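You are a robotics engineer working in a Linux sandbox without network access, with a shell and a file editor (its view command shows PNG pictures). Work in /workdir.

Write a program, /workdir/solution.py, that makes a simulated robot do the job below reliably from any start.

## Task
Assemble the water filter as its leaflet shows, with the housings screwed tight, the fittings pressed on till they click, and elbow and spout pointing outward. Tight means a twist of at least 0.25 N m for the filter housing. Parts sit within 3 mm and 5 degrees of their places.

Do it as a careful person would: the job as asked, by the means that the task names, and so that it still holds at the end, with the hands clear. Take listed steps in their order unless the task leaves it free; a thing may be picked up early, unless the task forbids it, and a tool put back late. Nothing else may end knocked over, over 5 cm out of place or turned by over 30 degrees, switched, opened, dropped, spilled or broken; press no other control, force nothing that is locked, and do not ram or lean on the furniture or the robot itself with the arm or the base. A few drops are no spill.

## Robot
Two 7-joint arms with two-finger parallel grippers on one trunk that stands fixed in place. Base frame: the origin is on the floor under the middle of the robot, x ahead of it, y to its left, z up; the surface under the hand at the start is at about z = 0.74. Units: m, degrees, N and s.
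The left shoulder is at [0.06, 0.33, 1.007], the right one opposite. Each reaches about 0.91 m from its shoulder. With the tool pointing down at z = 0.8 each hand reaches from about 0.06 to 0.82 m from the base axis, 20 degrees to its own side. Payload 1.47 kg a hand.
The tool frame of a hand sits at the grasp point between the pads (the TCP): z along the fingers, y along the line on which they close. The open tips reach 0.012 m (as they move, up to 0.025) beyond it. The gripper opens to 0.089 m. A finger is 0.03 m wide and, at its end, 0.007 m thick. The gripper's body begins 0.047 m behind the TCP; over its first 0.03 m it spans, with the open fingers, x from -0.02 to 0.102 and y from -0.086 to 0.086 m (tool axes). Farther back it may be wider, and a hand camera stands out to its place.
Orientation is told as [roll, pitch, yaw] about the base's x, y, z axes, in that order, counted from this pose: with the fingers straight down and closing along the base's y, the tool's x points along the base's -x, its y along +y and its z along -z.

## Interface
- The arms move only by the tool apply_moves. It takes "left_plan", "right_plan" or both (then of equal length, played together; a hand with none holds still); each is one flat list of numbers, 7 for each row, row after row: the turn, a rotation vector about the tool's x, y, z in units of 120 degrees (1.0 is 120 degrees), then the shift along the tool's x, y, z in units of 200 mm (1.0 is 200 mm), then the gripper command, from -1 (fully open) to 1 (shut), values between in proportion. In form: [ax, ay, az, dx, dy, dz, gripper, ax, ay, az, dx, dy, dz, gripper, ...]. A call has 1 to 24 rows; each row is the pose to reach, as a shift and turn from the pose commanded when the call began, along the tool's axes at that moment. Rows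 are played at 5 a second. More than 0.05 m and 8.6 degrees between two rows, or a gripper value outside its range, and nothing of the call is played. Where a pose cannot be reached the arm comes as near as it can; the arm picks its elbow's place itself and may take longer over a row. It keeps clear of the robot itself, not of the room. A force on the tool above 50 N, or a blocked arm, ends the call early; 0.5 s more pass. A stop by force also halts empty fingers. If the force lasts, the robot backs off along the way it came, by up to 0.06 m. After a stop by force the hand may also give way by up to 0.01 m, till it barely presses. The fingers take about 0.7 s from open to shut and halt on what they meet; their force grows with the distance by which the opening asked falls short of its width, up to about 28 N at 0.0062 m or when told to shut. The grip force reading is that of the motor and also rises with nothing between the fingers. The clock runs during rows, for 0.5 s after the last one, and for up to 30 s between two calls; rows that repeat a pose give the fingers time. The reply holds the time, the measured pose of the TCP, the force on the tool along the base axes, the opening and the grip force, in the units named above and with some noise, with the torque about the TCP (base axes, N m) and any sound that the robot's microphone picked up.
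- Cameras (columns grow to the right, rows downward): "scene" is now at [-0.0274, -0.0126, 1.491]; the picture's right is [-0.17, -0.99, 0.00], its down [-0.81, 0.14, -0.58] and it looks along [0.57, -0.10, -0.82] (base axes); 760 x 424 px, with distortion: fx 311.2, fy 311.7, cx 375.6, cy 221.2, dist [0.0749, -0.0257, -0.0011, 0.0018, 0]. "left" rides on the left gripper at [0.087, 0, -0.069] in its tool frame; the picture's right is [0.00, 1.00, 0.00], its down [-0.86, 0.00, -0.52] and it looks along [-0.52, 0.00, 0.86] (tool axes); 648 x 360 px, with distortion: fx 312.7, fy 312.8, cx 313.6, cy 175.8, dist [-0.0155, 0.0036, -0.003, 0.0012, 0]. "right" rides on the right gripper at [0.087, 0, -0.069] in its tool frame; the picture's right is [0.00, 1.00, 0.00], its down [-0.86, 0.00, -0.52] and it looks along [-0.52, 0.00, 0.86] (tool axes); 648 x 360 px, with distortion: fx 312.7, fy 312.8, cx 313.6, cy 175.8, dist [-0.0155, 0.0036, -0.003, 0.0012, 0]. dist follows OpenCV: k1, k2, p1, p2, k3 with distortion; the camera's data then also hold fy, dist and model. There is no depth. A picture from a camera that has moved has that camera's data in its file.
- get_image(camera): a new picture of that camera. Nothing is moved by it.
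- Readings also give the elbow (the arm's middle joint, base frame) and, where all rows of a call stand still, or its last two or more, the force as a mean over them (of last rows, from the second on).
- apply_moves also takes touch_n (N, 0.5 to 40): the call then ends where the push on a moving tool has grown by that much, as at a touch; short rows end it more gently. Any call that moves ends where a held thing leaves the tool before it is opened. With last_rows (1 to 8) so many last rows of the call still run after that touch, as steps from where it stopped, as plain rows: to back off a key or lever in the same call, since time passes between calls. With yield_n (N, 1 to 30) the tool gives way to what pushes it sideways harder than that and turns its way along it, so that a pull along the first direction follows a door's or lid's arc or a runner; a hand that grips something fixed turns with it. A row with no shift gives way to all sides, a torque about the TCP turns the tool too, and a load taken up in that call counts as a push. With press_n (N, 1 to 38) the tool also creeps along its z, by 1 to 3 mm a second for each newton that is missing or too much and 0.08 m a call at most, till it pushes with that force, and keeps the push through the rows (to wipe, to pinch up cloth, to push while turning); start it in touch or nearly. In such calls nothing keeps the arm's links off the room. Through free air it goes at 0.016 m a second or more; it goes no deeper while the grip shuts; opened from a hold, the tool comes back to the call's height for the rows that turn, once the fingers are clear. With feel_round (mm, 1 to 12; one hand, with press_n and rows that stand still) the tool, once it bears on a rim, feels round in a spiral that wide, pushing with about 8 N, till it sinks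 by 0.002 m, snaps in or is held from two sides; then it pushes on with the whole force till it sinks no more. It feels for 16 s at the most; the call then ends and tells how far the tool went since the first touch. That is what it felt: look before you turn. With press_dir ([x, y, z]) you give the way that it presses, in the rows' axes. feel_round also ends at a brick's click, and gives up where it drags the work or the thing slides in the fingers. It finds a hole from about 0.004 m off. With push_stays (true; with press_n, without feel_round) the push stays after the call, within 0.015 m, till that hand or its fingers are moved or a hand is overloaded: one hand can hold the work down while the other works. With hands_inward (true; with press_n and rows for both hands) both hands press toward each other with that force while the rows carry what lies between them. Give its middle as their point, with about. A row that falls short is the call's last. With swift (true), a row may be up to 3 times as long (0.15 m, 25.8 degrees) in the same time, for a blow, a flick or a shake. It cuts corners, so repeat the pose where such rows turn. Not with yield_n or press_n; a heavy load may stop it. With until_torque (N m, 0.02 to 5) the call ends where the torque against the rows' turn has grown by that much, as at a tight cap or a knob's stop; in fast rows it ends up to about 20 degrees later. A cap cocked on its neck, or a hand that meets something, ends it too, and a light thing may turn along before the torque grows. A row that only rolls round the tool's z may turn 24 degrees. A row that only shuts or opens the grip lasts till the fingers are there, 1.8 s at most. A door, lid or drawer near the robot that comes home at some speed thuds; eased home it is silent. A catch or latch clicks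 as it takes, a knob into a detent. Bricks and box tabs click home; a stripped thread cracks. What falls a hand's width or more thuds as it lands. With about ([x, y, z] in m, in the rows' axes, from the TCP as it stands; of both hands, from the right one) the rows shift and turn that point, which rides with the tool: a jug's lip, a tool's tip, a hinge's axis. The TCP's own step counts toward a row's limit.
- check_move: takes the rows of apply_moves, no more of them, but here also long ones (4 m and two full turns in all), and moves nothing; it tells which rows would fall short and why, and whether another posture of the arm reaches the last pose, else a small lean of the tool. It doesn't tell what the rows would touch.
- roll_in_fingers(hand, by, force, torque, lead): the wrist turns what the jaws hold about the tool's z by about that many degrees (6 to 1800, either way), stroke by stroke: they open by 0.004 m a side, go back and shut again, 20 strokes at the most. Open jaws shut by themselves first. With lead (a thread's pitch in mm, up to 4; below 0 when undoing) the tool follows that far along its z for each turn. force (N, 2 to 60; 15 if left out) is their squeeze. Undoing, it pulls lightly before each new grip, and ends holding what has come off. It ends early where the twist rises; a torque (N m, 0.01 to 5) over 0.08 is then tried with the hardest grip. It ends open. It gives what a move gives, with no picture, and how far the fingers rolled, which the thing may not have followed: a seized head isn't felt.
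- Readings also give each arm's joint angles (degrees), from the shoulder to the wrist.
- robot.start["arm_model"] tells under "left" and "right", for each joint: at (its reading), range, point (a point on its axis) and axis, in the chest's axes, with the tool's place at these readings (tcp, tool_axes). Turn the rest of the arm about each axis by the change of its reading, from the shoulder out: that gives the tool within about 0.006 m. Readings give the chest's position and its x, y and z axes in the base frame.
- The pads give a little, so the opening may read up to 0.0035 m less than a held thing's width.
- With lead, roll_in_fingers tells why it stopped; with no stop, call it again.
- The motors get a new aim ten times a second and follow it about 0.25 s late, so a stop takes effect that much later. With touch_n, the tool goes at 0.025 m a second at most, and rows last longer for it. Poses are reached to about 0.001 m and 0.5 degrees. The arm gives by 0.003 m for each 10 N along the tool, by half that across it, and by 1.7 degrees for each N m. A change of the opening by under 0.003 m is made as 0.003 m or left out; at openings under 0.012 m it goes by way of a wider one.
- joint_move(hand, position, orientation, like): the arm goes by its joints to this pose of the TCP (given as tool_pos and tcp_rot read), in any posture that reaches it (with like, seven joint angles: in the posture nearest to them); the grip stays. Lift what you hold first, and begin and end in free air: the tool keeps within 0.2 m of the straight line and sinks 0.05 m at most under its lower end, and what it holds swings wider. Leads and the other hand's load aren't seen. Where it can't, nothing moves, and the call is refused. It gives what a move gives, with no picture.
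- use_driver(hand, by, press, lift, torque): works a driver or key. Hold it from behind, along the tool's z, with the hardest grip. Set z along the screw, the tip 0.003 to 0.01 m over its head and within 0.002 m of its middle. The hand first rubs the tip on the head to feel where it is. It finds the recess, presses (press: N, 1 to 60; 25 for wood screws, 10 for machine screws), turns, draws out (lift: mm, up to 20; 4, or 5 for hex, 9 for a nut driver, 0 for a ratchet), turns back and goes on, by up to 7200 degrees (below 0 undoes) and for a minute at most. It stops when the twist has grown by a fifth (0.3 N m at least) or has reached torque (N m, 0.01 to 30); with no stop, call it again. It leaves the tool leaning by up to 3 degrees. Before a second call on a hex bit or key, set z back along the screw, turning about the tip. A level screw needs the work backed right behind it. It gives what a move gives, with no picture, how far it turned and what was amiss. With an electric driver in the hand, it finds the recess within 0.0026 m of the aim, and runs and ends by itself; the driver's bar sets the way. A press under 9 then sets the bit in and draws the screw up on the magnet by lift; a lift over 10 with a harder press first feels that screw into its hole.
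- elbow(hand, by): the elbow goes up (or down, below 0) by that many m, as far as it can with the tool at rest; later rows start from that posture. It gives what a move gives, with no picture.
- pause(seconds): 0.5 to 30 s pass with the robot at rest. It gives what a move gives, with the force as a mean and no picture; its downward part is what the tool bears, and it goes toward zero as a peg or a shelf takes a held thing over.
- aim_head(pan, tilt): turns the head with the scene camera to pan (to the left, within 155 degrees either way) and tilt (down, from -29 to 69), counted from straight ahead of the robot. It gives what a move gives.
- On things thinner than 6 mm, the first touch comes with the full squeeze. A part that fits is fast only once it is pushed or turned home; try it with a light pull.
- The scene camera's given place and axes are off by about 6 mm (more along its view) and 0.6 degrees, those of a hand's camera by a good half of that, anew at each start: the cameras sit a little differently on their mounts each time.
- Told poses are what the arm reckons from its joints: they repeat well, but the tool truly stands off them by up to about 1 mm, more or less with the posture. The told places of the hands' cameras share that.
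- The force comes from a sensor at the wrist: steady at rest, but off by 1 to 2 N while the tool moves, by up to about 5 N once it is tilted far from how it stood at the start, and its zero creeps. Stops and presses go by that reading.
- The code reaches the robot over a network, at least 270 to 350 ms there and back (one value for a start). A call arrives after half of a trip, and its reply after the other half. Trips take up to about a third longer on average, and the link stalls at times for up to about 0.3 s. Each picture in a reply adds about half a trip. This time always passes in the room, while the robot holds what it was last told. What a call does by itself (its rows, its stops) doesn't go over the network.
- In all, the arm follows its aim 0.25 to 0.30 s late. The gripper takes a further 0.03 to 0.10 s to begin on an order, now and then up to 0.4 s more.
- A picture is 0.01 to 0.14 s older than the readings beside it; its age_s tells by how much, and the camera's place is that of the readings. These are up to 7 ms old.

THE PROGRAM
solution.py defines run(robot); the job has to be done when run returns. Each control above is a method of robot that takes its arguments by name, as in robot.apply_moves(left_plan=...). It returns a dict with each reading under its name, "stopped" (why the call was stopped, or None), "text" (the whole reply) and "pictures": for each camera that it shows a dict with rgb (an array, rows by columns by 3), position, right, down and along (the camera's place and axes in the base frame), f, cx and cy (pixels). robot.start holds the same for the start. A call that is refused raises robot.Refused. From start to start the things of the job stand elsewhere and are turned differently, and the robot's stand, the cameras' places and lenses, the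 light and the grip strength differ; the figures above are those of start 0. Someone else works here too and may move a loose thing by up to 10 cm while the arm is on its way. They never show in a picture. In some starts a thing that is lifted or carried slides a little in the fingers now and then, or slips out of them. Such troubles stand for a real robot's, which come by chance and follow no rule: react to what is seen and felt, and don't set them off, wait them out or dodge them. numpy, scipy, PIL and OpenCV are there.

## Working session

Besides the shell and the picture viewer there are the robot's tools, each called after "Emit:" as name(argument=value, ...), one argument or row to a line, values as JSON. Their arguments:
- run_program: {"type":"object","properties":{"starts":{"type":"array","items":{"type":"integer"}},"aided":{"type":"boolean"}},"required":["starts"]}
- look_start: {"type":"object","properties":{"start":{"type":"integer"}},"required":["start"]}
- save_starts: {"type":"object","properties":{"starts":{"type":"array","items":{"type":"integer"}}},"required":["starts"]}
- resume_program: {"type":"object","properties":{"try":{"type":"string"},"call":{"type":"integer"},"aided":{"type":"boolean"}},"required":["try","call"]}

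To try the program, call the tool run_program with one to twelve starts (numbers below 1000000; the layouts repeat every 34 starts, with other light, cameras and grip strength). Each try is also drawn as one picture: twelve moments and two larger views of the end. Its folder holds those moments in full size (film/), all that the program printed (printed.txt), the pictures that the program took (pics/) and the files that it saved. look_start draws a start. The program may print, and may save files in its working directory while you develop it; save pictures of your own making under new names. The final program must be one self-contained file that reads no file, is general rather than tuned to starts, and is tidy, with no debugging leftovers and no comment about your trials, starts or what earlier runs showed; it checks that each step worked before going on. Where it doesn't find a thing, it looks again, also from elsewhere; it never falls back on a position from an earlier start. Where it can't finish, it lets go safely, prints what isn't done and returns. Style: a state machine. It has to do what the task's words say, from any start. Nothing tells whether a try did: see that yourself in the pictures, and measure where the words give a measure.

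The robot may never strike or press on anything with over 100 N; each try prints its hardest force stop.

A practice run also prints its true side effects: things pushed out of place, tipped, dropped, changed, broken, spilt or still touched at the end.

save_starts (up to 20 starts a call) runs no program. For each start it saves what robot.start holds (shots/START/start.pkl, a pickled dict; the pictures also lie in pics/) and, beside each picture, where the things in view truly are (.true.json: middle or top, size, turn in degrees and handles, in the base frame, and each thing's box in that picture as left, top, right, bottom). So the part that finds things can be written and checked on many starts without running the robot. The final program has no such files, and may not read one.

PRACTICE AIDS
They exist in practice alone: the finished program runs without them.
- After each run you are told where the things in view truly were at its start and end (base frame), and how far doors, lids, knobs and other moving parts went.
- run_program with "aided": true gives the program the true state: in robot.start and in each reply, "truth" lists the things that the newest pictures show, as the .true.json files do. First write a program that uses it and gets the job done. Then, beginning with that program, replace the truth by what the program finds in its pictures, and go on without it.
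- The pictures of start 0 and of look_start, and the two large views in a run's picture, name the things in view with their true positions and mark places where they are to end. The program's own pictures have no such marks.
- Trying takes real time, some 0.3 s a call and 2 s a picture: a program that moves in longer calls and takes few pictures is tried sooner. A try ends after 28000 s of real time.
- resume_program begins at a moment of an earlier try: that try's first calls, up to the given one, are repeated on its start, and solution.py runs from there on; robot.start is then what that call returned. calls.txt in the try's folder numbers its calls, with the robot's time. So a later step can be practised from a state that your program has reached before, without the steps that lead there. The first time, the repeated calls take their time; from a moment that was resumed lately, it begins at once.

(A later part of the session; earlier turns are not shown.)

```bash
cd /workdir; cat src/80_job.py
```

```text
# --------------------------------------------------------------------------------------------
# The state machine
# --------------------------------------------------------------------------------------------

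# For the left arm: the point looked at, the camera's distance, its azimuth and its lean.
OVERVIEWS = [((600, 380), 470, 30, 36), ((570, 370), 440, 82, 33), ((440, 300), 440, 180, 33),
             ((590, 160), 440, -90, 33), ((700, 90), 440, -60, 27)]
MOST_MISHAPS, MOST_VIEWS = 50, 24
EMPTY_WIDTH, SCREW_OPENING, PLUG_TIP = 2.5, 68.0, 102.0
SNUG, TIGHT, TIGHT_ENOUGH = 0.15, 0.5, 0.35  # twists in N m


@dataclass
class Screwing:
    """A housing that is being screwed on: the foot of its axis, the tool's pose at the start of
    a stroke as seen from there, the angle of a stroke, and the angle turned so far."""
    step: Step
    foot: np.ndarray
    grip: np.ndarray
    stroke: float
    turned: float = 0.0
    strokes: int = 0


class Job:
    """Each state is a method that does one thing, checks it, and returns the next state.

    survey -> decide, and from there by one of these ways back to decide:
        hunt
        inspect
        reach -> grasp -> carry -> align -> insert (-> press) -> release (-> check)
        reach -> shove
        replan -> carry -> ...
        tamp -> check
        straddle -> stroke <-> tighten -> withdraw
    or at last (give_up ->) finish.  A mishap in any state leads through `recover` to `decide`.
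    """

    def __init__(self, robot):
        self.robot, self.arms = robot, [Arm(robot, side) for side in ("left", "right")]
        self.arms[0].other, self.arms[1].other = self.arms[::-1]
        self.views = [View(arm.camera, robot.start["pictures"][arm.side], arm.width) for arm in self.arms]
        self.scene = self.foreman = self.task = self.screwing = None
        self.arm, self.way_out = self.arms[0], None  # the arm at work, and where it can draw back to
        self.as_taken = self.in_hand = None  # the held part's pose in the tool: as gripped, as last seen
        self.idle_force, self.tries = np.zeros(3), 0
        self.seated, self.secured = {}, set()  # the part of each step; those screwed or clicked on
        self.searched, self.rounds, self.misses, self.mishaps = defaultdict(list), Counter(), Counter(), 0
        self.inspected = None  # how things stood at the last inspection

    def run(self, state):
        while state:
            try:
                state = state()
            except (Mishap, self.robot.Refused) as mishap:
                self.mishaps += 1
                print(f"While in '{state.__name__}': {mishap}")
                state = self.recover if self.mishaps < MOST_MISHAPS + 10 else None
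        self.report()

    # ---- Helpers

    def is_seated(self, step):
        return step in self.seated and self.seated[step] in self.scene.mounted

    def is_done(self, step):
        return self.is_seated(step) and (step.kind not in ("housing", *FITTINGS) or self.seated[step] in self.secured)

    def open_steps(self):
        """The steps of the earliest stage that is not complete."""
        steps = [step for step in STEPS if not self.is_done(step)]
        return [step for step in steps if step.stage == steps[0].stage]

    def note_seated(self, step, body, sunk=0.0):
        self.scene.mount(body, raised(step.seat, -sunk))
        self.seated[step] = body

    def travel(self, arm, joints, opening=None):
        """Takes an arm to a posture by a free way, with the other arm parked.  The fingers close to
        a new opening before they leave, or open to it when they are there."""
        if np.abs(arm.other.joints - arm.other.parked).max() > 25 and joints is not arm.parked:
            self.travel(arm.other, arm.other.parked)
        self.arm, self.way_out, opening = arm, None, opening or arm.opening
        arm.set_opening(min(opening, arm.opening))
        spheres, loaded = hand_balls(round(arm.width)), self.scene.held is not None and arm is self.task.arm
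        if loaded:
            spheres = np.vstack([spheres, load_balls(self.scene.held.kind, self.in_hand)])
        stretches = Planner(self.scene, arm).stretches(joints, spheres, loaded)
        if stretches is None:
            raise Mishap(f"the {arm.side} arm has no free way")
        for posture, narrow in stretches:
            start = arm.pose
            if not narrow:
                arm.swing_to(posture)
            elif not arm.follow(arm.way_to(posture), touch_n=10):
                self.way_out = start
                raise Mishap(f"the {arm.side} hand met something on its way")
        arm.set_opening(opening)

    def view_of(self, target, distance, earlier):
        """A view of a point from another side than some earlier ones, or None if no hand gets there."""
        for arm in sorted(self.arms, key=lambda arm: span(arm, target)):
            move = Planner(self.scene, arm).best_view(target, distance, earlier)
            if np.isfinite(move.cost):
                self.travel(arm, move.joints)
                return arm.look()
        return None

    def lose(self, body):
        self.scene.lose(body)
        self.searched[body.kind], self.views = [], []

    def next_lookout(self, kind):
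        """The next place at which to look for a missing thing: the hints, then all over the table."""
        searched = self.searched[kind]
        sweep = grid((440, 660), self.scene.table[:, 1].mean() + np.arange(-480, 481, 240), [TABLE + 20])
        sweep = sweep[np.argsort(norm(sweep - searched[0]))] if searched else sweep
        places = [(hint, 70) for hint in self.scene.hints.get(kind, []) if len(searched) < 12] + [(place, 120) for place in sweep]
        return next((place for place, apart in places if all(norm((place - other)[:2]) > apart for other in searched)), None)

    def see_base(self, view, step, *but):
        """The base's pose as a close view of a seat shows it."""
        pose = self.scene.sight_base(view, step.seat, *but)
        if pose is None:
            self.lose(self.scene.base)
            raise Mishap("the base is not where it was")
        return pose

    def tool_at(self, height):
        """The tool pose that holds the part at a height over its goal."""
        return raised(self.task.goal, height) @ inverse(self.in_hand)

    def height(self):
        """How far the held part is over its goal."""
        return (self.arm.pose @ self.in_hand - self.task.goal)[2] @ (*self.task.body.middle, 1)

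    def mind_grip(self):
        if self.arm.width < EMPTY_WIDTH:
            raise Mishap(f"the {self.task.body.kind} slipped out of the fingers")

    # ---- Finding things

    def survey(self):
        """Looks over the table with both hand cameras and builds the model of it."""
        for arm in self.arms:
            arm.other.swing_to(arm.other.parked)
            for (x, y), distance, azimuth, lean in OVERVIEWS:
                arm.swing_to(arm.posture(looking_at((x, arm.sign * y, TABLE), distance, arm.sign * azimuth, lean)))
                self.views.append(arm.look())
        cameras = [arm.camera for arm in self.arms]
        for camera in cameras:
            own = [view for view in self.views if view.camera is camera]
            place_mount(camera, own)
            find_wood(camera, own)
        reconcile(self.views, cameras)
        for view in self.views:
            view.weigh_colours()
        self.scene = Scene(find_table(self.views))
        self.foreman = Foreman(self.scene, self.arms)
        self.scene.take_stock(self.views)
        return self.decide

    def hunt(self):
        """Looks for a missing thing at one more place, from several sides."""
        kind, target = next((kind, place) for kind in self.scene.missing() if (place := self.next_lookout(kind)) is not None)
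        self.searched[kind].append(target)
        for _ in range(3):
            eyes = [view.eye for view in self.views if norm(view.eye - target) < 480]
            if view := self.view_of(target, 420 if kind in FURNISHINGS else 330, eyes):
                self.views = [*self.views[1 - MOST_VIEWS:], view]
        if self.views:
            self.scene.take_stock(self.views)
        return self.decide

    def exposed(self):
        """The steps whose parts stand on the base with nothing yet to hold them."""
        topmost = {tuple(step.seat[:2, 3]): step for step in filter(self.is_seated, STEPS)}
        return [step for step in topmost.values() if step.kind in (*CARTRIDGES, "plug")]

    def inspect(self):
        """Makes sure that the cartridges and plugs are still in place before they are covered."""
        view, steps = None, self.exposed()
        for step in steps[1:] + steps[:1]:
            body = self.seated[step]
            if view is None or clearness(view, body, self.scene.without(body)) < 1.1:
                view = self.view_of(body.centre, 280, [])
                if view is None:
                    continue
                self.see_base(view, step)
            if not self.scene.confirm(body, view, FREE / 2):
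                self.lose(body)
                raise Mishap(f"the {body.kind} has left its seat")
        return self.decide

    # ---- Choosing

    def adopt(self, step):
        """Counts a part as seated if it is seen at the seat of a step."""
        seat = self.foreman.seat(step)
        for body in self.scene.loose():
            if body.kind == step.kind and step.kind not in FITTINGS:
                offset, lean = body.centre - point_of(seat, body.middle), tilt(body.pose)
                sunk = THREAD_DEPTH * (step.kind == "housing")
                if norm(offset[:2]) < 3 and -3 - sunk < offset[2] < 2.5 and min(lean, 180 - lean if step.kind in TWO_ENDED else lean) < 4:
                    self.note_seated(step, body, np.clip(-offset[2], 0, sunk))
                    return

    def decide(self):
        """Chooses what to do next."""
        def urgency(step):
            nearness = min(span(arm, self.foreman.seat(step)[:3, 3]) for arm in self.arms)
            return len(self.foreman.blockers(step)), step.kind != "spout", nearness

        if self.mishaps >= MOST_MISHAPS:
            return self.give_up
        if self.scene.held:
            return self.replan
        missing = self.scene.missing()
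        if any(self.next_lookout(kind) is not None for kind in missing):
            return self.hunt
        if "base" in missing:
            return self.search_again(["base"])
        for step in self.open_steps():
            if not self.is_seated(step):
                self.adopt(step)
        steps = sorted(self.open_steps(), key=urgency, reverse=True)
        if any(map(self.is_seated, steps)):
            return self.straddle
        if steps and steps[0].stage > 3 and self.inspected != (progress := (steps[0].stage, len(self.secured), self.mishaps)):
            self.inspected = progress
            return self.inspect
        if {step.kind for step in steps} == set(CARTRIDGES) and (task := self.foreman.fetching(steps[0])):
            self.task = task
            return self.reach
        # A part that was put on a seat and is missing may still be there.
        ready = [step for step in steps if step not in self.seated or step.kind not in missing]
        for step in ready:
            if task := self.foreman.tamping(step) or self.foreman.shoving(step, 4) or self.foreman.task_for(step):
                self.task = task
                return self.reach if task.plan.pick else self.tamp
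        for step in steps:
            rounds = self.rounds[step.kind]
            if task := self.foreman.making_room(step, rounds > 1) or rounds and self.foreman.shoving(step, 0):
                self.task = task
                return self.reach
        return self.search_again([step.kind for step in steps]) if steps else self.finish

    def search_again(self, kinds):
        """The state that looks afresh for the things of one of some kinds, if that is worth it."""
        kind = min(kinds, key=lambda kind: self.rounds[kind])
        self.rounds[kind] += 1
        if self.rounds[kind] > 3:
            return self.give_up
        if not self.scene.settle(kind):
            self.searched[kind] = []
            for body in self.scene.loose():
                if body.kind == kind:
                    self.lose(body)
        return self.decide

    def replan(self):
        """Chooses anew where to take the held part."""
        self.tries += 1
        self.foreman.spoiled[slant_of(self.task.plan.grasp)] += self.tries == 1
        grasp = self.task.plan.grasp._replace(tool=inverse(self.in_hand))
        step = self.task.step if self.scene.all_of("base") else None
        task = self.foreman.task_with(self.task.arm, step, grasp, self.tries)
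        if task is None or self.tries > 8:
            return self.lay_down
        self.task = task
        return self.carry

    # ---- Moving a part

    def reach(self):
        """Brings the hand over the part and makes sure that all is still as planned."""
        arm, body, plan = self.task.arm, self.task.body, self.task.plan
        self.foreman.barred.append(plan.pick.tool)
        self.travel(arm, plan.pick.joints, plan.grasp.opening)
        view, before = arm.look(), body.pose
        gone = [other for other in self.scene.vanished(view) if other is not body]
        gone += [] if self.scene.confirm(body, view, body.freedom * (1, 1, 0.25, 0.3, 0.3, 1)) else [body]
        for other in gone:
            self.lose(other)
        tool = body.pose @ inverse(before) @ plan.pick.tool
        if gone or not within(tool, plan.pick.tool, 6, 7):
            raise Mishap(f"things near the {body.kind} are not where they were")
        self.task.plan = plan._replace(pick=plan.pick._replace(tool=tool))
        return self.shove if plan.grasp.opening == SHUT else self.grasp

    def shove(self):
        """Pushes a part gently aside with the shut fingers.  Then it has to be found anew."""
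        arm, body, plan = self.task.arm, self.task.body, self.task.plan
        self.way_out = backed(plan.pick.tool, HOVER)
        arm.move(self.way_out)
        if arm.feel(plan.pick.tool, 4):
            arm.feel(plan.place.tool, 6, 3)
            self.foreman.forget_failures_at(body)
        self.lose(body)
        self.way_out = backed(arm.pose, HOVER)
        arm.move(self.way_out)
        return self.decide

    def grasp(self):
        """Closes the fingers on the part and lifts it.  For a ring the tips go down till they touch."""
        arm, body, plan = self.task.arm, self.task.body, self.task.plan
        self.way_out, self.views = backed(plan.pick.tool, HOVER), []
        arm.move(self.way_out)
        if body.kind == "ring":
            arm.feel(raised(plan.pick.tool, -3.5), 3)
        elif not arm.feel(plan.pick.tool, 5):
            arm.move(backed(arm.pose, 1))
        if not within(arm.pose, plan.pick.tool, 4.5, 3):
            raise Mishap(f"the hand met something on its way to the {body.kind}")
        arm.set_opening(0)
        if not -3.5 < arm.width - plan.grasp.width < 5:
            width = arm.width
            arm.set_opening(plan.grasp.opening)
            self.misses[body] += 1
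            if self.misses[body] > 1:
                self.lose(body)
            raise Mishap(f"the fingers closed to {width:.0f} mm on the {body.kind}")
        offset = (inverse(arm.pose) @ plan.pick.tool)[:3, 3] * (1, 0, 1)
        self.as_taken = self.in_hand = frame(origin=offset) @ inverse(plan.grasp.tool)
        self.way_out = raised(arm.pose, Planner(self.scene, arm).lift_for(body))
        self.scene.held, self.tries = body, 0
        if not arm.feel(self.way_out, 20):
            self.scene.held, self.way_out = None, backed(plan.pick.tool, HOVER)
            arm.feel(plan.pick.tool, 5)
            arm.set_opening(plan.grasp.opening)
            raise Mishap(f"the {body.kind} does not lift freely")
        self.mind_grip()
        self.foreman.barred.pop()
        return self.carry

    def carry(self):
        self.travel(self.task.arm, self.task.plan.place.joints)
        self.mind_grip()
        return self.align

    def sight(self, on_base):
        """Looks how the part lies in the hand and where its goal, given on the base, really is."""
        arm, task = self.arm, self.task
        view = arm.look()
        self.mind_grip()
        in_hand, has_slid = self.scene.sight_held(view, arm.pose, self.as_taken)
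        if in_hand is not None:
            self.in_hand, self.as_taken = in_hand, in_hand if has_slid else self.as_taken
        task.body.pose = arm.pose @ self.in_hand
        if task.step:
            task.goal = self.see_base(view, task.step, task.body) @ on_base
            if in_hand is None:
                raise Mishap(f"the {task.body.kind} is not seen in the fingers as it was taken")

    def align(self):
        """Lowers the part stop by stop, and by sight brings it exactly over its goal.  A housing
        that bears on the tip of the plug has its closed end down."""
        arm, task = self.arm, self.task
        self.way_out = arm.pose
        on_base = task.step and inverse(self.scene.base.pose) @ task.goal
        for number, height in enumerate(task.stops):
            if number and not arm.feel(self.tool_at(height), 5):
                if task.body.kind == "housing" and self.height() > PLUG_TIP:
                    self.as_taken = self.in_hand = self.in_hand @ END_FOR_END
                raise Mishap(f"the {task.body.kind} met something over its seat")
            for _ in range(3):
                self.sight(on_base)
                if not within(self.tool_at(height), arm.pose, 14, 10):
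                    raise Mishap(f"the {task.body.kind} has shifted in the fingers")
                settled = within(self.tool_at(height), arm.pose, 2.5, 2)
                arm.move(self.tool_at(height))
                if settled:
                    break
        arm.rest()
        self.idle_force, arm.clicked = arm.force, False
        return self.insert

    def insert(self):
        """Lowers the part until it bears, and feels for the way in if that is too soon."""
        arm, task = self.arm, self.task
        if arm.feel(self.tool_at(-3), 4, 1.6 if task.step else 5):
            arm.feel(self.tool_at(-9 if task.step else -25), 4)
        caught = 9 if task.body.kind in FITTINGS else task.slack + 4
        if task.step and self.height() > caught:
            arm.push_down(10, 4, feel_round=4 + 2 * min(self.tries, 2))
        self.mind_grip()
        if task.step and not -6 < self.height() < caught:
            raise Mishap(f"the {task.body.kind} stops {self.height():.0f} mm over its place")
        return self.press if task.mounts and task.body.kind in FITTINGS else self.release

    def press(self):
        """Presses a fitting on until it clicks.  With no click heard, a light pull tells."""
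        arm = self.arm
        for force in (18, 26, 34):
            if not arm.clicked:
                arm.push_down(force, 10)
        if not arm.clicked:
            arm.unload(self.idle_force)
            if arm.feel(raised(arm.pose, 6), 5):
                raise Mishap(f"the {self.task.body.kind} did not click on")
        self.secured.add(self.task.body)
        return self.release

    def release(self):
        """Lets go and draws back."""
        arm, task = self.arm, self.task
        arm.unload(self.idle_force)
        self.scene.held, task.body.pose = None, task.goal
        task.body.freedom = FLAT if abs(task.goal[2, 2]) > 0.99 else FREE
        if task.mounts:
            self.note_seated(task.step, task.body)
        arm.set_opening(round(max(task.plan.grasp.width, arm.width) + LET_GO))
        self.way_out = backed(arm.pose, HOVER)
        arm.move(self.way_out)
        return self.decide if task.mounts and task.body.kind == "housing" else self.check

    def tamp(self):
        """Frees a ring that is caught on its collar.  One finger presses its high side onto the
        rim and wipes it off; then both go down beside the collar."""
        arm, task = self.task.arm, self.task
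        self.travel(arm, task.plan.place.joints, TAMP_OPENING)
        on_base, self.way_out, self.views = inverse(self.scene.base.pose) @ task.plan.place.tool, arm.pose, []
        tool = self.see_base(arm.look(), task.step) @ on_base
        start = tool @ shift(y=TAMP_DRAG * np.sign(tool[:3, 1] @ task.body.pose[:3, 2]))
        arm.move(raised(start, 28))
        arm.feel(raised(start, 9), 2.5, 1.6)
        arm.follow(blend(arm.pose, raised(tool, arm.pose[2, 3] - tool[2, 3] - 0.5), np.linspace(0, 1, 7)[1:]))
        arm.feel(tool, 9, 1.6)
        arm.move(raised(tool, HOVER))
        self.note_seated(task.step, task.body)
        return self.check

    def check(self):
        """Looks whether the part has stayed where it was put.  A ring often catches on its collar."""
        task, view = self.task, self.arm.look()
        self.way_out = None
        if task.step:
            self.see_base(view, task.step, task.body)
        body, goal, centre = task.body, task.body.pose, task.body.centre
        if task.mounts and body.kind == "ring":
            seen = self.scene.confirm(body, view, FREE / 2, RING_CAUGHT)
        else:
            seen = self.scene.confirm(body, view, FREE if task.mounts else body.freedom * (1, 1, 0.25, 0.3, 0.3, 1))
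        stayed = norm(body.centre - centre) < (4 if task.mounts else 10) and angle_between(body.pose[:3, 2], goal[:3, 2]) < 8
        if seen and not stayed and body.kind == "ring":
            self.scene.unmount(body)
        elif body not in self.secured and not (seen and stayed):
            self.lose(body)
            raise Mishap(f"the {body.kind} is not seen where it was put")
        elif task.mounts:
            self.note_seated(task.step, body)
        return self.decide

    # ---- Screwing a housing tight

    def straddle(self):
        """Brings the open fingers down on both sides of a housing's band."""
        step = next(filter(self.is_seated, self.open_steps()))
        housing, self.views = self.seated[step], []
        strokes, arm = min(((Planner(self.scene, arm).best_strokes(housing), arm) for arm in self.arms
                            if span(arm, housing.centre) < 860), key=lambda pair: pair[0].cost, default=(NO_MOVE, None))
        if not np.isfinite(strokes.cost):
            return self.give_up
        grip = frame(origin=-housing.pose[:3, 3]) @ strokes.tool
        self.travel(arm, arm.chain.descend(backed(strokes.tool, 40)[None], strokes.joints)[0][0], SCREW_OPENING)
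        self.see_base(arm.look(), step)
        self.screwing = Screwing(step, frame(origin=housing.pose[:3, 3]), grip, strokes.angle)
        tool = self.screwing.foot @ grip
        self.way_out = backed(tool, 40)
        arm.move(self.way_out)
        if not arm.feel(tool, 5) and not within(arm.pose, tool, 3, 3):
            raise Mishap("the hand met something on its way to the housing")
        return self.stroke

    def seize(self):
        """Shuts the fingers on the housing's band."""
        self.screwing.strokes += 1
        self.arm.set_opening(0)
        trouble = ("is not between the fingers" if abs(self.arm.width - 56) > 3.5 else
                   "turns without getting tight" if self.screwing.turned > 2400 or self.screwing.strokes > 100 else None)
        if trouble:
            self.arm.set_opening(SCREW_OPENING)
            self.lose(self.seated[self.screwing.step])
            raise Mishap(f"the housing {trouble}")

    def wind(self, angles, **options):
        """Turns the gripped housing clockwise down its thread.  False if it was stopped."""
        arm, screwing, before = self.arm, self.screwing, self.arm.pose
        room = max(0, screwing.foot[2, 3] - TABLE - screwing.step.seat[2, 3] + THREAD_DEPTH)
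        way = shift(z=-np.minimum(THREAD_PITCH * angles / 360, room)) @ turn(Z, -angles)
        unhindered = arm.follow(screwing.foot @ way @ inverse(screwing.foot) @ before, **options)
        motion = arm.pose @ inverse(before)
        angle = 90 - heading(motion @ turn(Z, 90))
        band = point_of(motion @ screwing.foot, (0, 0, 105))
        screwing.foot = shift(*band[:2], screwing.foot[2, 3] - min(THREAD_PITCH * angle / 360, room))
        screwing.turned += angle
        return unhindered

    def turn_back(self):
        """Opens the fingers and takes them round to the start of a stroke."""
        arm, screwing = self.arm, self.screwing
        arm.set_opening(SCREW_OPENING)
        angle = 90 - heading(arm.pose @ inverse(screwing.grip) @ turn(Z, 90))
        arm.follow(screwing.foot @ turn(Z, np.linspace(-angle, 0, 2 + int(abs(angle) / 8))[1:]) @ screwing.grip)

    def stroke(self):
        """Turns the housing by one stroke of the wrist, or until it resists."""
        self.seize()
        unhindered = self.wind(np.arange(7.5, self.screwing.stroke + 1, 7.5), until_torque=SNUG)
        self.turn_back()
        return self.stroke if unhindered else self.tighten

    def tighten(self):
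        """Turns the housing on in small steps, and reads the twist after each with the hand at rest."""
        arm, screwing, twists = self.arm, self.screwing, [0.0]
        arm.rest()
        idle = arm.twist_about(screwing.foot[:3, 3])
        self.seize()
        while twists[-1] < TIGHT and len(twists) < 16:
            self.wind(np.full(2, 2.0))
            twists.append(arm.twist_about(screwing.foot[:3, 3]) - idle)
        if max(twists) > TIGHT_ENOUGH and twists[-1] > SNUG:
            return self.withdraw
        self.turn_back()
        return self.tighten if twists[-1] > SNUG else self.stroke

    def withdraw(self):
        """Lets go of a tight housing and notes where the base has come to stand."""
        arm, step = self.arm, self.screwing.step
        self.secured.add(self.seated[step])
        self.note_seated(step, self.seated[step], THREAD_DEPTH)
        arm.set_opening(SCREW_OPENING)
        self.way_out = backed(arm.pose, 40)
        arm.move(self.way_out)
        self.see_base(arm.look(), step)
        return self.decide

    # ---- Trouble, and the end

    def recover(self):
        """Gets the hand into free air after a mishap, and notes if it has lost its part."""
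        arm, held = self.arm, self.scene and self.scene.held
        arm.rest(1.5)
        if held and arm.width < EMPTY_WIDTH:
            self.scene.held, held.pose = None, arm.pose @ self.in_hand
            self.lose(held)
            self.scene.hints[held.kind] = [np.r_[held.centre[:2], TABLE + 30]]
        elif not held and arm.opening == 0 and arm.width > EMPTY_WIDTH:
            arm.set_opening(min(FULL_OPENING, round(arm.width + LET_GO)))
        if self.way_out is not None:
            way_out, self.way_out = self.way_out, None
            arm.move(way_out)
        return self.decide if self.scene else self.survey

    def lay_down(self):
        """Lowers the held part gently just where it is, and lets go."""
        arm, held = self.task.arm, self.scene.held
        arm.feel(raised(arm.pose, TABLE - arm.pose[2, 3]), 4)
        arm.set_opening(min(FULL_OPENING, round(arm.width + LET_GO)))
        self.scene.held, held.pose, self.way_out = None, arm.pose @ self.in_hand, backed(arm.pose, HOVER)
        self.lose(held)
        arm.move(self.way_out)
        return self.decide

    def give_up(self):
        return self.lay_down if self.scene.held else self.finish

    def finish(self):
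        """Takes both hands clear of the work."""
        for arm in (self.arm, self.arm.other):
            if np.abs(arm.joints - arm.parked).max() > 25:
                self.travel(arm, arm.parked)

    def report(self):
        undone = [f"{step.kind} (stage {step.stage})" for step in STEPS if not self.is_done(step)]
        print("Not done: " + ", ".join(undone) if undone else "The filter is assembled.")


def run(robot):
    job = Job(robot)
    job.run(job.survey)
```

```bash
cd /workdir; cat src/50_sight.py
```

```text
# --------------------------------------------------------------------------------------------
# Finding things: a search over coloured regions, then a fit to the edges
# --------------------------------------------------------------------------------------------

PAINTS = ["elsewhere", "wood", "teal", "paper", "chrome", "glass", "white", "black", "grey", "orange", "red", "green", "blue"]
REST_TILTS = {"ring": (0,), "plug": (0, 42, 126, 180), "gauge": (0, 66, 90, 180), "knob": (0, 90, 180), "spout": (90,)}
SIDED = ("elbow", "spout", *FURNISHINGS)
FACING = ("leaflet", "ring board", "spout board")
CARTRIDGES = ("sediment", "carbon", "resin")
TWO_ENDED = ("ring", *CARTRIDGES)
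TWO_FACED = {"base": 2, "plug": 0, "housing": 0}  # easily mistaken for themselves, turned about this axis


def nudged(poses, steps, pivots):
    """Poses shifted and turned about pivots by steps of (x, y, z, rotation vector)."""
    return frame(origin=pivots + steps[..., :3]) @ spin(steps[..., 3:]) @ frame(origin=-pivots) @ poses


def find_table(views):
    """The near right and far left corners of the wooden top."""
    xs, ys = np.arange(100, 1400, 5), np.arange(-1100, 1000, 5)
    floor, votes = grid(xs, ys, [TABLE]), 0
    for view in views:
        pixels = view.project(floor)
        wood = np.maximum(view.likeness["wood"], view.likeness["teal"] - 0.05) > np.maximum(view.likeliest - 0.1, 1)
        seen = view.shows(pixels) & ~view.fingers.hides(view.eye, floor) & (norm(floor - view.eye) < 1000)
        votes = votes + seen * np.where(view.look_up(wood, pixels), 1, -0.7)
    wood = ndimage.binary_opening(votes.reshape(len(xs), len(ys)) > 0.9, iterations=2)
    corners = []
    for places, counts, size in zip((xs, ys), (wood.sum(1), wood.sum(0)), TABLE_SIZE):
        edge = np.convolve(np.minimum(counts, 30) - 8, np.ones(size // 5), "valid")
        corners.append(places[np.argmax(edge)] + np.array([0.0, size]))
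    return np.transpose(corners)


def drawing(view, body, grow=0):
    """A body as the view would show it, in numbers of PAINTS."""
    def layer(solid):
        return max(solid.half) < 100, -norm(point_of(body.pose, solid.pose[:3, 3]) - view.eye)

    drawn = np.zeros(view.rgb.shape[:2], np.uint8)
    for solid in sorted(body.solids, key=layer):
        view.paint(drawn, moved(body.pose, hull(solid)), PAINTS.index(solid.colour), grow * (solid.colour != "teal"))
        if body.kind == "ring":
            view.paint(drawn, moved(body.pose @ solid.pose, circle(24) * (solid.bore - 1.5 * grow)), 0)
    return drawn


class Evidence:
    """How strongly the pixels of a view speak for each colour, beyond what known things explain."""

    def __init__(self, view, table, bodies):
        self.view, self.maps = view, {}
        self.expected = np.zeros(view.rgb.shape[:2], np.uint8)
        view.paint(self.expected, grid(np.linspace(*table[:, 0], 30), np.linspace(*table[:, 1], 30), [TABLE]), 1)
        for body in sorted(bodies, key=lambda body: (body.kind not in FURNISHINGS, -norm(body.centre - view.eye))):
            drawn = drawing(view, body, 2)
            np.copyto(self.expected, drawn, where=drawn > 0)
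        self.cover = self.expected > PAINTS.index("teal")
        self.blind = drawing(view, view.fingers, 3) > 0

    def likeness(self, colour):
        known = self.view.likeness
        if colour == "glass":
            return np.max([known["glass on teal"], known["glass on wood"], known["blue"]], 0).astype(np.float32)
        return known["white" if colour == "paper" else colour].astype(np.float32)

    def background(self):
        """The log-likelihood of each pixel if it shows what is expected there."""
        if "background" not in self.maps:
            anything = self.view.likeliest
            loose = {"elsewhere": 0.3, "paper": 1.5, "chrome": 0, "glass": 0}
            layers = [anything - loose[name] if name in loose else self.likeness(name) for name in PAINTS]
            for name in ("paper", "white"):
                layers[PAINTS.index(name)] = np.maximum(self.likeness("white"), anything - 1.5)
            self.maps["background"] = np.take_along_axis(np.array(layers), self.expected[None], 0)[0]
        return self.maps["background"]

    def of(self, colour):
        """A map from -1 (this colour is not here) to 1 (it is here, and nothing known explains it)."""
        if colour not in self.maps:
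            if colour == "chrome":
                odds = np.where((self.expected == 0) | self.cover, 0, np.clip(3 - self.background(), -0.4, 2))
            else:
                odds = self.likeness(colour) - np.maximum(self.background(), self.view.likeliest - 2.5)
            odds = np.clip(odds / 2.5, np.where(self.cover, -0.2, -0.5 if colour == "paper" else -1), 1)
            odds = cv2.GaussianBlur(np.where(self.blind, 0, odds).astype(np.float32), (0, 0), 0.8)
            odds[[0, -1]], odds[:, [0, -1]] = 0, 0
            self.maps[colour] = odds
        return self.maps[colour]


def probes(body, count):
    """Points spread over the outside of a body, by colour."""
    spread = {}
    for solid in (solid for solid in body.solids if solid.half[0] * max(solid.half) > 25):
        points = skin(solid, body.reach / 14)
        spread.setdefault(solid.colour, []).append(points[body.gap(moved(body.pose, points)) > -0.05])
    spread = {colour: np.vstack(points) for colour, points in spread.items()}
    total = sum(np.sqrt(len(points)) for points in spread.values())
    return {colour: points[np.random.default_rng(0).permutation(len(points))[:int(count * np.sqrt(len(points)) / total)]]
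            for colour, points in spread.items()}


def region_score(points, poses, evidence):
    """For each pose, the mean evidence under the probe points, summed over the views."""
    score = np.zeros(len(poses))
    for colour, local in points.items():
        placed = moved(poses, local).astype(np.float32)
        for item in evidence:
            score += item.view.look_up(item.of(colour), item.view.project(placed)).sum(1)
    return score / sum(map(len, points.values()))


def coloured_places(body, evidence, table, count):
    """Clouds of points in space at which the views agree on a body's main colour, best first."""
    step, colour = 5.0, body.solids[0].colour
    corner = np.r_[table[0] - 30, TABLE + 3]
    size = np.int32(np.r_[np.minimum(table[1], (1050, 800)) + 30 - corner[:2], 165] / step)
    votes, seen = np.zeros((2, *size[::-1]), np.float32)
    for item in evidence:
        lens = item.view.camera.matrix @ inverse(item.view.pose)[:3]
        weight = np.float32(~item.blind * np.where(item.cover, 0.35, 1))
        layers = np.dstack([item.of(colour) * weight, weight])
        for level in range(size[2]):
            plane = lens @ np.transpose([(step, 0, 0, 0), (0, step, 0, 0), (*(corner + level * step * Z), 1)])
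            warped = cv2.warpPerspective(layers, plane, size[:2], flags=cv2.INTER_LINEAR | cv2.WARP_INVERSE_MAP)
            warped[np.add.outer(plane[2, 1] * np.arange(size[1]), plane[2, 0] * np.arange(size[0])) + plane[2, 2] < 30] = 0
            votes[level] += warped[..., 0]
            seen[level] += warped[..., 1]
    agreement = (votes / (seen + 1.5)).T
    blur = np.sort(body.solids[0].half)[1] / 2.5 / step
    density, places = ndimage.gaussian_filter(np.maximum(agreement, 0) ** 2, blur, mode="constant"), []
    cells = np.argwhere(agreement > 0.1)
    while len(places) < count and len(cells):
        distance = norm(cells - cells[np.argmax(density[tuple(cells.T)])]) * step
        cloud = cells[distance < 0.8 * body.reach]
        cloud = cloud[agreement[tuple(cloud.T)] > 0.6 * agreement[tuple(cloud.T)].max()]
        places.append(corner + step * cloud)
        cells = cells[distance > max(body.reach * 0.9, 30)]
    return places


def guesses(body, spots, rng, count, known):
    """Random poses of a body that put its first solid on one of the spots.  If the body is only
    free to lie flat, they are poses in which it can rest on the ground there."""
    rotation = turn(Z, rng.uniform(-1, 1, count) * (35 if body.kind in FACING else 180))
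    if body.kind in FURNISHINGS:
        return frame(rotation[:, :3, :3], rng.choice(spots, count))
    askew = rng.random((2, count)) < 0.5 * body.freedom[2]
    lean = np.where(askew[0], np.degrees(np.arccos(rng.uniform(-1, 1, count))), rng.choice(REST_TILTS.get(body.kind, (0, 90, 90)), count))
    roll = np.where(askew[1], rng.uniform(0, 360, count), rng.choice((-90, 90), count))
    rotation = (rotation @ turn(Y, lean) @ turn(Z, roll))[:, :3, :3]
    anchors = rng.choice(skin(body.solids[0], body.reach / 10), count)
    poses = frame(rotation, rng.choice(spots, count) - np.einsum("nij,nj->ni", rotation, anchors))
    if body.freedom[2]:
        return poses
    lowest = moved(poses, np.vstack([hull(solid) for solid in body.solids]))[..., 2].min(1)
    return raised(poses, ground_under(point_of(poses, body.middle), known) - lowest)


def distinct(body, poses, scores, count, apart):
    """The best of some poses that differ from each other in place or bearing."""
    marks = moved(poses, body.middle + body.reach * np.array([Z, -Z, X if body.kind in SIDED else 0 * X]))
    chosen, left = [], np.argsort(-scores)
    while len(left) and len(chosen) < count:
        chosen.append(left[0])
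        left = left[norm(marks[left] - marks[left[0]]).max(1) > apart]
    return poses[chosen], scores[chosen]


def climb(body, poses, evidence, rng, points=90, start=0.25, end=0.012, tries=24):
    """Lets each pose wander toward better agreement with the coloured regions."""
    points = probes(body, points)
    scale = body.freedom * np.repeat([body.reach, 57], 3)
    for size in np.geomspace(start, end, 14):
        steps = rng.normal(size=(len(poses), tries, 6)) * scale * size * (rng.random((len(poses), tries, 6)) < 0.6)
        steps[:, 0] = 0
        variants = nudged(poses[:, None], steps, point_of(poses, body.middle)[:, None])
        lowest = moved(variants, np.vstack(list(points.values())))[..., 2].min(-1) - TABLE
        scores = region_score(points, variants.reshape(-1, 4, 4), evidence).reshape(lowest.shape)
        scores -= 0.1 * np.maximum(-1 - lowest, 0) + 0.005 * np.maximum(lowest - 16, 0)
        if body.kind in FACING:
            scores -= np.abs(heading(variants)) > 35
        poses, scores = variants[np.arange(len(poses)), scores.argmax(1)], scores.max(1)
    return poses, scores


def outline_in_view(body, view, others):
    """The points of a body's outline that a view shows, their pixels and directions in the picture,
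    and the zoom: close up, where a pixel is finer than the shapes are known, several count as one."""
    eye, grain = point_of(inverse(body.pose), view.eye), norm(body.centre - view.eye) / view.camera.matrix[0, 0]
    zoom = max(1, 0.65 / grain)
    pieces = [outline(solid, eye, 4 * grain * zoom) for solid in body.solids]
    local, ways = (np.vstack(part) for part in zip(*pieces))
    points = moved(body.pose, local)
    pixels = view.project(points)
    along = view.project(moved(body.pose, local + ways)) - pixels
    keep = view.shows(pixels, 4) & (norm(along) > 0.1) & (points[:, 2] > TABLE - 1)
    sight = unit(body.centre - view.eye)
    nearby = [other for other in others if norm(np.cross(sight, other.centre - view.eye)) < other.reach + 1.3 * body.reach]
    for other in (body, view.fingers, *nearby):
        keep[keep] = ~other.hides(view.eye, points[keep])
    return local[keep], pixels[keep], unit(along[keep]), zoom


def edge_profiles(body, view, others, span):
    """The visible outline points of a body, their pixels and normals in the picture, and the
    strength of the edges found along these normals, in steps of half a pixel."""
    local, pixels, along, zoom = outline_in_view(body, view, others)
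    if len(local) == 0:
        return None
    normals = along[:, ::-1] * (1, -1)
    line = pixels[:, None] + normals[:, None] * zoom * np.arange(-span - 1, span + 1.1, 0.5)[:, None]
    tones = sum(cv2.remap(view.smooth, (line + aside * along[:, None]).astype(np.float32), None, cv2.INTER_LINEAR,
                          borderMode=cv2.BORDER_REPLICATE) for aside in (-1.2, 0, 1.2)) / 3
    return local, pixels, normals / zoom, norm(tones[:, 3:-1] - tones[:, 1:-3])


def nearest_edges(strength, expected):
    """The offset of the edge next to the expected one in each profile, and the trust it deserves."""
    rows, offsets = np.arange(len(strength)), (np.arange(strength.shape[1]) - strength.shape[1] // 2) / 2
    peaks = (strength[:, 1:-1] >= strength[:, :-2]) & (strength[:, 1:-1] > strength[:, 2:])
    column = np.argmax(peaks * strength[:, 1:-1] * np.exp(-((offsets[1:-1] - expected[:, None]) / 1.6) ** 2), 1) + 1
    before, top, after = (strength[rows, column + i] for i in (-1, 0, 1))
    between = np.clip(0.25 * (after - before) / np.maximum(2 * top - before - after, 1e-6), -0.5, 0.5)
    return offsets[column] + between, peaks[rows, column - 1] * top ** 2 / (top ** 2 + 0.35 ** 2)


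def fit_edges(body, views, others, spread, spans, pivot=None, weight=150):
    """Moves a body, by about `spread` along and about the axes of a pivot frame, until its outline
    lies on the edges in the views.  Returns the share of the outline that found an edge."""
    pivot = frame(origin=body.centre) if pivot is None else pivot
    start, axes, rng = body.pose, pivot[:3, :3], np.random.default_rng(0)
    values, support = np.zeros(6), 0.0

    def pose_at(values):
        return nudged(start, ((values * spread).reshape(values.shape[:-1] + (2, 3)) @ axes.T).reshape(values.shape), pivot[:3, 3])

    for span in spans:
        strengths, slopes = [], []
        for view in views:
            found = edge_profiles(body, view, others, span)
            if found:
                local, pixels, normals, strength = found
                shifted = view.project(moved(pose_at(values + 0.01 * np.eye(6)), local))
                slopes.append(np.sum((shifted - pixels) * normals, -1).T / 0.01)
                strengths.append(strength)
        if sum(map(len, strengths)) < 12:
            return 0.0
        strength, slope, step = np.vstack(strengths), np.vstack(slopes), np.zeros(6)
        if span > 3:
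            some = rng.permutation(len(slope))[:700]
            merit = np.pad(strength / (strength + 0.5), ((0, 0), (1, 1)), constant_values=0.2)
            for size in np.geomspace(1, 0.04, 10):
                variants = step + size * rng.normal(size=(300, 6)) * (np.arange(300) > 0)[:, None]
                columns = np.clip(np.rint(2 * (variants @ slope[some].T + span)) + 1, 0, merit.shape[1] - 1).astype(int)
                step = variants[np.argmax(merit[some, columns].mean(1) - 0.002 * np.sum((values + variants) ** 2, 1))]
        target, trust = nearest_edges(strength, slope @ step)
        step += robust_step(slope, target - slope @ step, trust * min(1, weight / len(slope)), values + step)
        values = values + step
        body.pose, support = pose_at(values), np.mean(trust * (np.abs(slope @ step - target) < 0.9))
    return support


def colour_match(body, evidence):
    """How well the colours inside a body's outline suit it: the mean evidence, and its sum over
    the views with the area counted in squares of the body's reach."""
    total, area = 0.0, 1e-3
    for item in evidence:
        drawn = drawing(item.view, body)
        scale = (item.view.camera.matrix[0, 0] * body.reach / norm(body.centre - item.view.eye)) ** 2
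        for colour in {solid.colour for solid in body.solids}:
            total += item.of(colour)[drawn == PAINTS.index(colour)].sum() / scale
        area += np.count_nonzero(drawn[~item.blind]) / scale
    return total / area, total


def ground_under(points, bodies):
    """The height of the table, the boards or the base under each point."""
    sky = points.mean(0) + 1e6 * Z
    tops = [sky[2] - ray_entry(solid, body.pose, sky, unit(points - sky))
            for body in bodies if body.kind in FURNISHINGS[1:] for solid in body.solids]
    return np.max([np.full(len(points), TABLE), *tops], 0)


def stood_up(body, end, others):
    """The body exactly on end, with its axis up or down, or None if nothing is there to carry it."""
    pose = turned_about(body.pose, swing(body.pose[:3, 2], end * Z), point_of(body.pose, body.solids[0].pose[:3, 3]))
    points = moved(pose, body.skin)
    rises = np.round(ground_under(points, others) - points[:, 2], 1)
    rises, votes = np.unique(rises[(np.abs(rises) < 16) & body.faces(-end)], return_counts=True)
    return body.at(raised(pose, rises[np.argmax(votes)]), FLAT) if len(rises) else None


def turned_over(body, axis=0):
    """A body's pose after half a turn about one of its axes through its middle."""
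    return turned_about(body.pose, turn(body.pose[:3, axis], 180), body.centre)


def socket_vote(knob, view, others):
    """The knob's ends differ only in the dark socket.  Over 0 if the end that a view shows is as
    the knob's pose has it, under 0 if it is the other one."""
    eye = point_of(inverse(knob.pose), view.eye) - knob.middle
    end = np.sign(eye[2])
    points = moved(knob.pose, knob.middle + 12.5 * end * Z + np.vstack([2 * circle(8), 9 * circle(16)]))
    pixels = view.project(points)
    if not view.shows(pixels).all() or any(other.hides(view.eye, points).any() for other in (view.fingers, *others)):
        return 0.0
    blue = view.look_up(view.rgb[..., 2], pixels)
    darkness = np.clip(blue[:8].min() / (np.median(blue[8:]) + 1) - 0.7, -0.2, 0.2)
    return end * darkness * max(abs(unit(eye)[2]) - 0.25, 0) * (400 / norm(eye)) ** 2


Sighting = namedtuple("Sighting", "merit match support body")


def sighting(body, evidence, others, spans=(5, 3, 2)):
    """Fits a body to the edges and tells how well it then agrees with the views."""
    spread = (6, 6, 6, 2, 2, 2) if body.kind in FURNISHINGS else np.repeat([3, np.clip(200 / body.reach, 4, 10)], 3)
    support = fit_edges(body, [item.view for item in evidence], others, body.freedom * spread, spans)
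    if body.kind == "knob" and sum(socket_vote(body, item.view, others) for item in evidence) < -0.01:
        body.pose = turned_over(body)
    match, total = colour_match(body, evidence)
    sunk = max(0, TABLE - 1.5 - body.bottom) if body.kind not in FURNISHINGS else 0
    merit = (total / max(len(evidence), 1) + 0.3) * support ** 1.5 * (1 if body.freedom[2] else 1.15) / (1 + 0.15 * sunk)
    return Sighting(merit, match, support, body)


def best_sighting(shape, poses, evidence, others):
    """The best fit that starts from one of these poses, from the same turned over, or on end."""
    def best(bodies, count=1, spans=(5, 3, 2)):
        return sorted((sighting(body, evidence, others, spans) for body in bodies if body), key=lambda one: -one.merit)[:count]

    kind = shape.kind
    found = best([shape.at(pose) for pose in poses], 3, (10, 5, 3) if kind in FURNISHINGS else (5, 3))
    first = found[0].body
    again = [one.body for one in found]
    if kind in TWO_FACED:
        again.append(shape.at(turned_over(first, TWO_FACED[kind])))
    if kind not in FURNISHINGS:
        again += [stood_up(first, end, others) for end in (1, -1) if end > 0 or kind not in TWO_ENDED]
    return best(again)[0]


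def clearness(view, body, others):
    """How well a view shows the place of a body: 1 for a free view from 400 mm."""
    marks = body.centre + 0.5 * body.reach * np.array([X, -X, Y, -Y, Z])
    framed = view.shows(view.project(marks)) & ~view.fingers.hides(view.eye, marks)
    hidden = np.any([other.hides(view.eye, marks) for other in others] or [False], 0)
    return np.mean(framed * np.where(hidden, 0.3, 1)) * (400 / max(norm(body.centre - view.eye), 330)) ** 2


def coverage(body, views, others):
    return sum(clearness(view, body, others) for view in views)


def best_views(evidence, body, others, count=5):
    worth = np.array([clearness(item.view, body, others) for item in evidence])
    return [evidence[number] for number in np.argsort(-worth)[:count] if worth[number] > 0.1]


def search_furnishing(body, evidence, table, known):
    """The likeliest sighting of one of the large things."""
    rng = np.random.default_rng(0)
    poses = guesses(body, grid(np.arange(table[0, 0], 1050, 10), np.arange(*table[:, 1], 10), [TABLE]), rng, 5000, known)
    poses, _ = distinct(body, poses, region_score(probes(body, 40), poses, evidence), 40, 0.5 * body.reach)
    poses, _ = distinct(body, *climb(body, poses, evidence, rng), 6, 0.5 * body.reach)
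    return best_sighting(body, climb(body, poses, evidence, rng, 900, 0.08, 0.005, 12)[0], evidence, known)


def search_place(kind, spots, evidence, known, former):
    """The likeliest sighting of a part at a cloud of points that have its colour.  In doubt, a
    part that was there before has stayed in its former pose."""
    rng, body = np.random.default_rng(0), Body(kind, np.eye(4))
    body.pose = frame(origin=spots.mean(0) - body.middle)
    evidence = best_views(evidence, body, known)
    if not evidence:
        return Sighting(0, 0, 0, body)
    starts = []
    for shape, count in ((body.at(body.pose, FLAT), 5), (body, 7)):
        poses = guesses(shape, spots, rng, 1800, known)
        poses, _ = distinct(shape, poses, region_score(probes(shape, 40), poses, evidence), 4 * count, 0.4 * body.reach)
        starts += list(distinct(shape, *climb(shape, poses, evidence, rng), count, 0.3 * body.reach)[0])
    found = best_sighting(body, starts, evidence, known)
    if former is not None and norm(point_of(former, body.middle) - found.body.centre) < 15:
        stayed = sighting(body.at(former), evidence, known)
        return stayed if stayed.merit > 0.75 * found.merit else found
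    return found


def search_upright(foot, evidence, known):
    """The likeliest sighting of the spout standing with its foot at some place."""
    body = Body("spout", foot)
    evidence = best_views(evidence, body, [], 6)
    poses = body.pose @ turn(Z, np.arange(0, 360, 3))
    poses, _ = distinct(body, poses, region_score(probes(body, 300), poses, evidence), 5, 15)
    return max((sighting(Body("spout", pose, freedom=np.array([0.5, 0.5, 0.05, 0.3, 0.3, 1])), evidence, known)
                for pose in poses), key=lambda one: one.merit)
```

```bash
cd /workdir; cat dev/lg.py; cat dev/load.py | head -60; ls runs/039_start261; sed -n 1,200p runs/039_start261/printed.txt | cut -c1-200 | tail -60; cat dev/h7.py
```

```text
# helpers to look into a run's dev.pkl
exec(open('/workdir/dev/load.py').read())
_w=open('/workdir/dev/wrap.py').read()
exec(_w[:_w.index('def _patch')])
class FakeRobot:
    class Refused(Exception): pass
    def __init__(s,start): s.start=start
def rundir(r): return sorted(glob.glob('/workdir/runs/*%s*'%r))[-1]
def getrun(r): return pickle.load(open(rundir(r)+'/dev.pkl','rb'))
def callmap(D):
    out=[];c=0
    for i,(n,kw,q) in enumerate(D['log']):
        if isinstance(q,dict) and n!='start': c+=1
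        out.append(c)
    return out
def show(D,a,b,side=None):
    last="right"
    cm=callmap(D)
    for i,(n,kw,q) in enumerate(D['log']):
        if a<=cm[i]<=b:
            if not isinstance(q,dict): print(cm[i],n,'REFUSED',q); continue
            s=side or kw.get('hand') or kw.get('camera') or ('left' if 'left_plan' in kw else 'right' if 'right_plan' in kw else last); last=s
            if n=='get_image': print(cm[i],'image log',i); continue
            rows=np.reshape(kw[s+'_plan'],(-1,7)) if s+'_plan' in kw else None
            print(cm[i],n[:5],'%.0fs'%q['time_s'],s[0],'' if rows is None else '%dr d%s g%.2f'%(len(rows),rows[-1,3:6]*200,rows[-1,6]),{k:v for k,v in kw.items() if k in('touch_n','press_n','until_torque')} or '',np.array(q[s+'_tool_pos'])*1000,np.array(q[s+'_tcp_rot']),'F',np.array(q[s+'_contact_force']),'w%.1f gf%.0f'%(1000*q[s+'_grip_width'],q[s+'_grasp_force']),(q.get('stopped') or '')[-30:])
def pic(D,i):
    p=list(D['log'][i][2]['pictures'].values())[0]; return cv2.imdecode(p['rgb'],1)
def picat(D,c):
    cm=callmap(D); return [i for i in range(len(cm)) if cm[i]>=c and D['log'][i][0]=='get_image'][0]
def job_at(D,k,views=False):
    return unsnap(D['snaps'][k][3],FakeRobot(D['log'][0][2]),D['log'] if views else None)
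def view_at(D,job,i):
    side,p=list(D['log'][i][2]['pictures'].items())[0]; p=dict(p,rgb=cv2.imdecode(p['rgb'],1)); arm=[a for a in job.arms if a.side==side][0]
    q=D['log'][i-1][2]; v=View(arm.camera,p,1000*q[side+'_grip_width']); v.weigh_colours(); return v
import glob,pickle,time,os,sys
import numpy as np
np.set_printoptions(precision=1,suppress=True,linewidth=170)
for _f in sorted(glob.glob('/workdir/src/[0-9]*.py')): exec(compile(open(_f).read(),_f,'exec'))
KIND={'filter base':'base','sealing ring':'ring','sediment cartridge':'sediment','carbon cartridge':'carbon','resin cartridge':'resin','cartridge plug':'plug','filter housing':'housing','inlet elbow':'elbow','pressure gauge':'gauge','flow knob':'knob','filter spout':'spout'}
def surveys(): return sorted(glob.glob('/workdir/runs/*/survey.pkl'),key=sid)
def sid(f): return int(f.split('start')[1].split('/')[0])
def raw_survey(f):
    d=pickle.load(open(f,'rb')); s=d['start']
    cams={k:Camera(s['pictures'][k]) for k in ('left','right')}
    views=[View(cams[k],s['pictures'][k],1000*s[k+'_grip_width']) for k in cams]
    views+=[View(cams[k],p['pictures'][k],1000*r[k+'_grip_width']) for k,r,p in d['views']]
    return s,cams,views
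def prep(f):
    s,cams,views=raw_survey(f); c=f[:-4]+'_cal2.pkl'
    if not os.path.exists(c):
        for cam in cams.values(): place_mount(cam,[v for v in views if v.camera is cam])
        reconcile(views,list(cams.values())); pickle.dump(({k:v.mount for k,v in cams.items()},[v.nudge for v in views]),open(c,'wb'))
    M,N=pickle.load(open(c,'rb'))
    for k in cams: cams[k].mount=M[k]; find_wood(cams[k],[v for v in views if v.camera is cams[k]])
    for v,n in zip(views,N): v.nudge=n; v.weigh_colours()
    return s,cams,views
def truth_bodies(truth):
    out=[]
    for t in truth:
        k=KIND.get(t['name'])
        if not k: continue
        b=Body(k,np.eye(4)); R=turn(Z,t['yaw'])@turn(Y,t['tilt'] if t['tilt']>8 else 0)
        b.pose=frame(origin=1000*np.array(t['centre']))@R@frame(origin=-b.middle); b.t=t; out.append(b)
    return out
def save_img(imgs,cols,name='/workdir/view/a.png',scale=1):
    imgs=[cv2.resize(np.ascontiguousarray(i),None,fx=scale,fy=scale,interpolation=cv2.INTER_AREA if scale<1 else cv2.INTER_LINEAR) if scale!=1 else i for i in imgs]
    h=max(i.shape[0] for i in imgs); w=max(i.shape[1] for i in imgs); rows=-(-len(imgs)//cols); M=np.zeros((rows*h,cols*w,3),np.uint8)
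    for n,i in enumerate(imgs):
        if i.ndim==2: i=np.dstack([i]*3)
        M[n//cols*h:n//cols*h+i.shape[0],n%cols*w:n%cols*w+i.shape[1]]=np.clip(i,0,255)
    cv2.imwrite(name,M[:,:,::-1])
def draw(view,bodies,img=None,sc=1):
    img=cv2.resize(view.rgb,None,fx=sc,fy=sc,interpolation=cv2.INTER_CUBIC) if img is None else img
    for b in bodies:
        eye=point_of(inverse(b.pose),view.eye)
        P=moved(b.pose,np.vstack([outline(s,eye,3)[0] for s in b.solids]))
        keep=~b.hides(view.eye,P)&~view.fingers.hides(view.eye,P)
        for u in (view.project(P[keep])+0.5)*sc-0.5:
            if abs(u).max()<5000: cv2.circle(img,(int(round(u[0])),int(round(u[1]))),1 if sc>2 else 0,(255,0,255),-1)
    return img
def crops(views,centre,reach,bodies=(),n=6,size=160):
    c=[]
    for v in views:
        u=v.project(centre[None])[0]
        if v.shows(u,5) and not v.fingers.hides(v.eye,centre[None])[0]: c.append((norm(centre-v.eye),v,u))
    out=[]
    for d,v,u in sorted(c,key=lambda c:c[0])[:n]:
        k=size/(2.4*reach*312/d); M=np.array([[k,0,size/2-k*u[0]],[0,k,size/2-k*u[1]]])
        im=cv2.warpAffine(v.rgb,M,(size,size),flags=cv2.INTER_CUBIC)
        for b in bodies:
            eye=point_of(inverse(b.pose),v.eye); P=moved(b.pose,np.vstack([outline(s,eye,b.reach/7)[0] for s in b.solids])); P=P[~b.hides(v.eye,P)]
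            for w in v.project(P)*k+M[:,2]:
                if abs(w).max()<5000: cv2.circle(im,(int(round(w[0])),int(round(w[1]))),1,(255,0,255),-1)
        out.append(im)
calls.txt
dev.pkl
film
film.png
pics
printed.txt
solution.py
trace.txt
4 mishaps; ['Not done: gauge (stage 8), spout (stage '] ['CAP'] ring 212 ring 219 ring 257 sediment 322 carbon 351 resin 481 plug 147 plug 168 plug 223 gauge 183 elbow 349 real 2445 s, sim 1604 s
exec(open('/workdir/dev/lg.py').read())
def desc(t): return t and '%s %s step %s cost %.1f lean %.0f/%.0f w%.0f at %s goal %s tilt %.0f head %.0f'%(t.arm.side,t.body.kind,t.step and t.step.stage,t.plan.cost,180-tilt(t.plan.pick.tool),180-tilt(t.plan.place.tool),t.plan.grasp.width,t.body.centre,t.goal[:3,3],tilt(t.goal),heading(inverse(S.base.pose)@t.goal))
if sys.argv[1]=='f':
    D=getrun('038_start258'); k=[i for i,s in enumerate(D['snaps']) if s[0]=='reach'][0]; job=job_at(D,k); S=job.scene; F=job.foreman; F.detours.clear()
    x=F.fetching(STEPS[3]); print(desc(x)); x.body.pose=x.goal; S.ghosts=[Body("housing", F.seat(l)) for l in STEPS if l.kind == "housing"]
    print([desc(t) for t in F.set_aside(x.body,STEPS[14])])
else:
  for r in sys.argv[1:]:
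    D=getrun('038_start'+r); n=0
    for k,s in enumerate(D['snaps']):
        if s[0]!='reach': continue
        job=job_at(D,k)
        if job.task.body.kind!='spout' or tilt(job.task.body.pose)<10: continue
        n+=1
        if n>2: break
        S=job.scene; F=job.foreman; F.detours.clear(); t=time.time(); x=F.task_for(STEPS[15]); print(r,k,'%.0fs'%(time.time()-t),desc(x),flush=True)
        if x and x.step is ONTO_STUD: x.body.pose=x.goal; print('     then',desc(F.task_for(STEPS[15])),flush=True)
```

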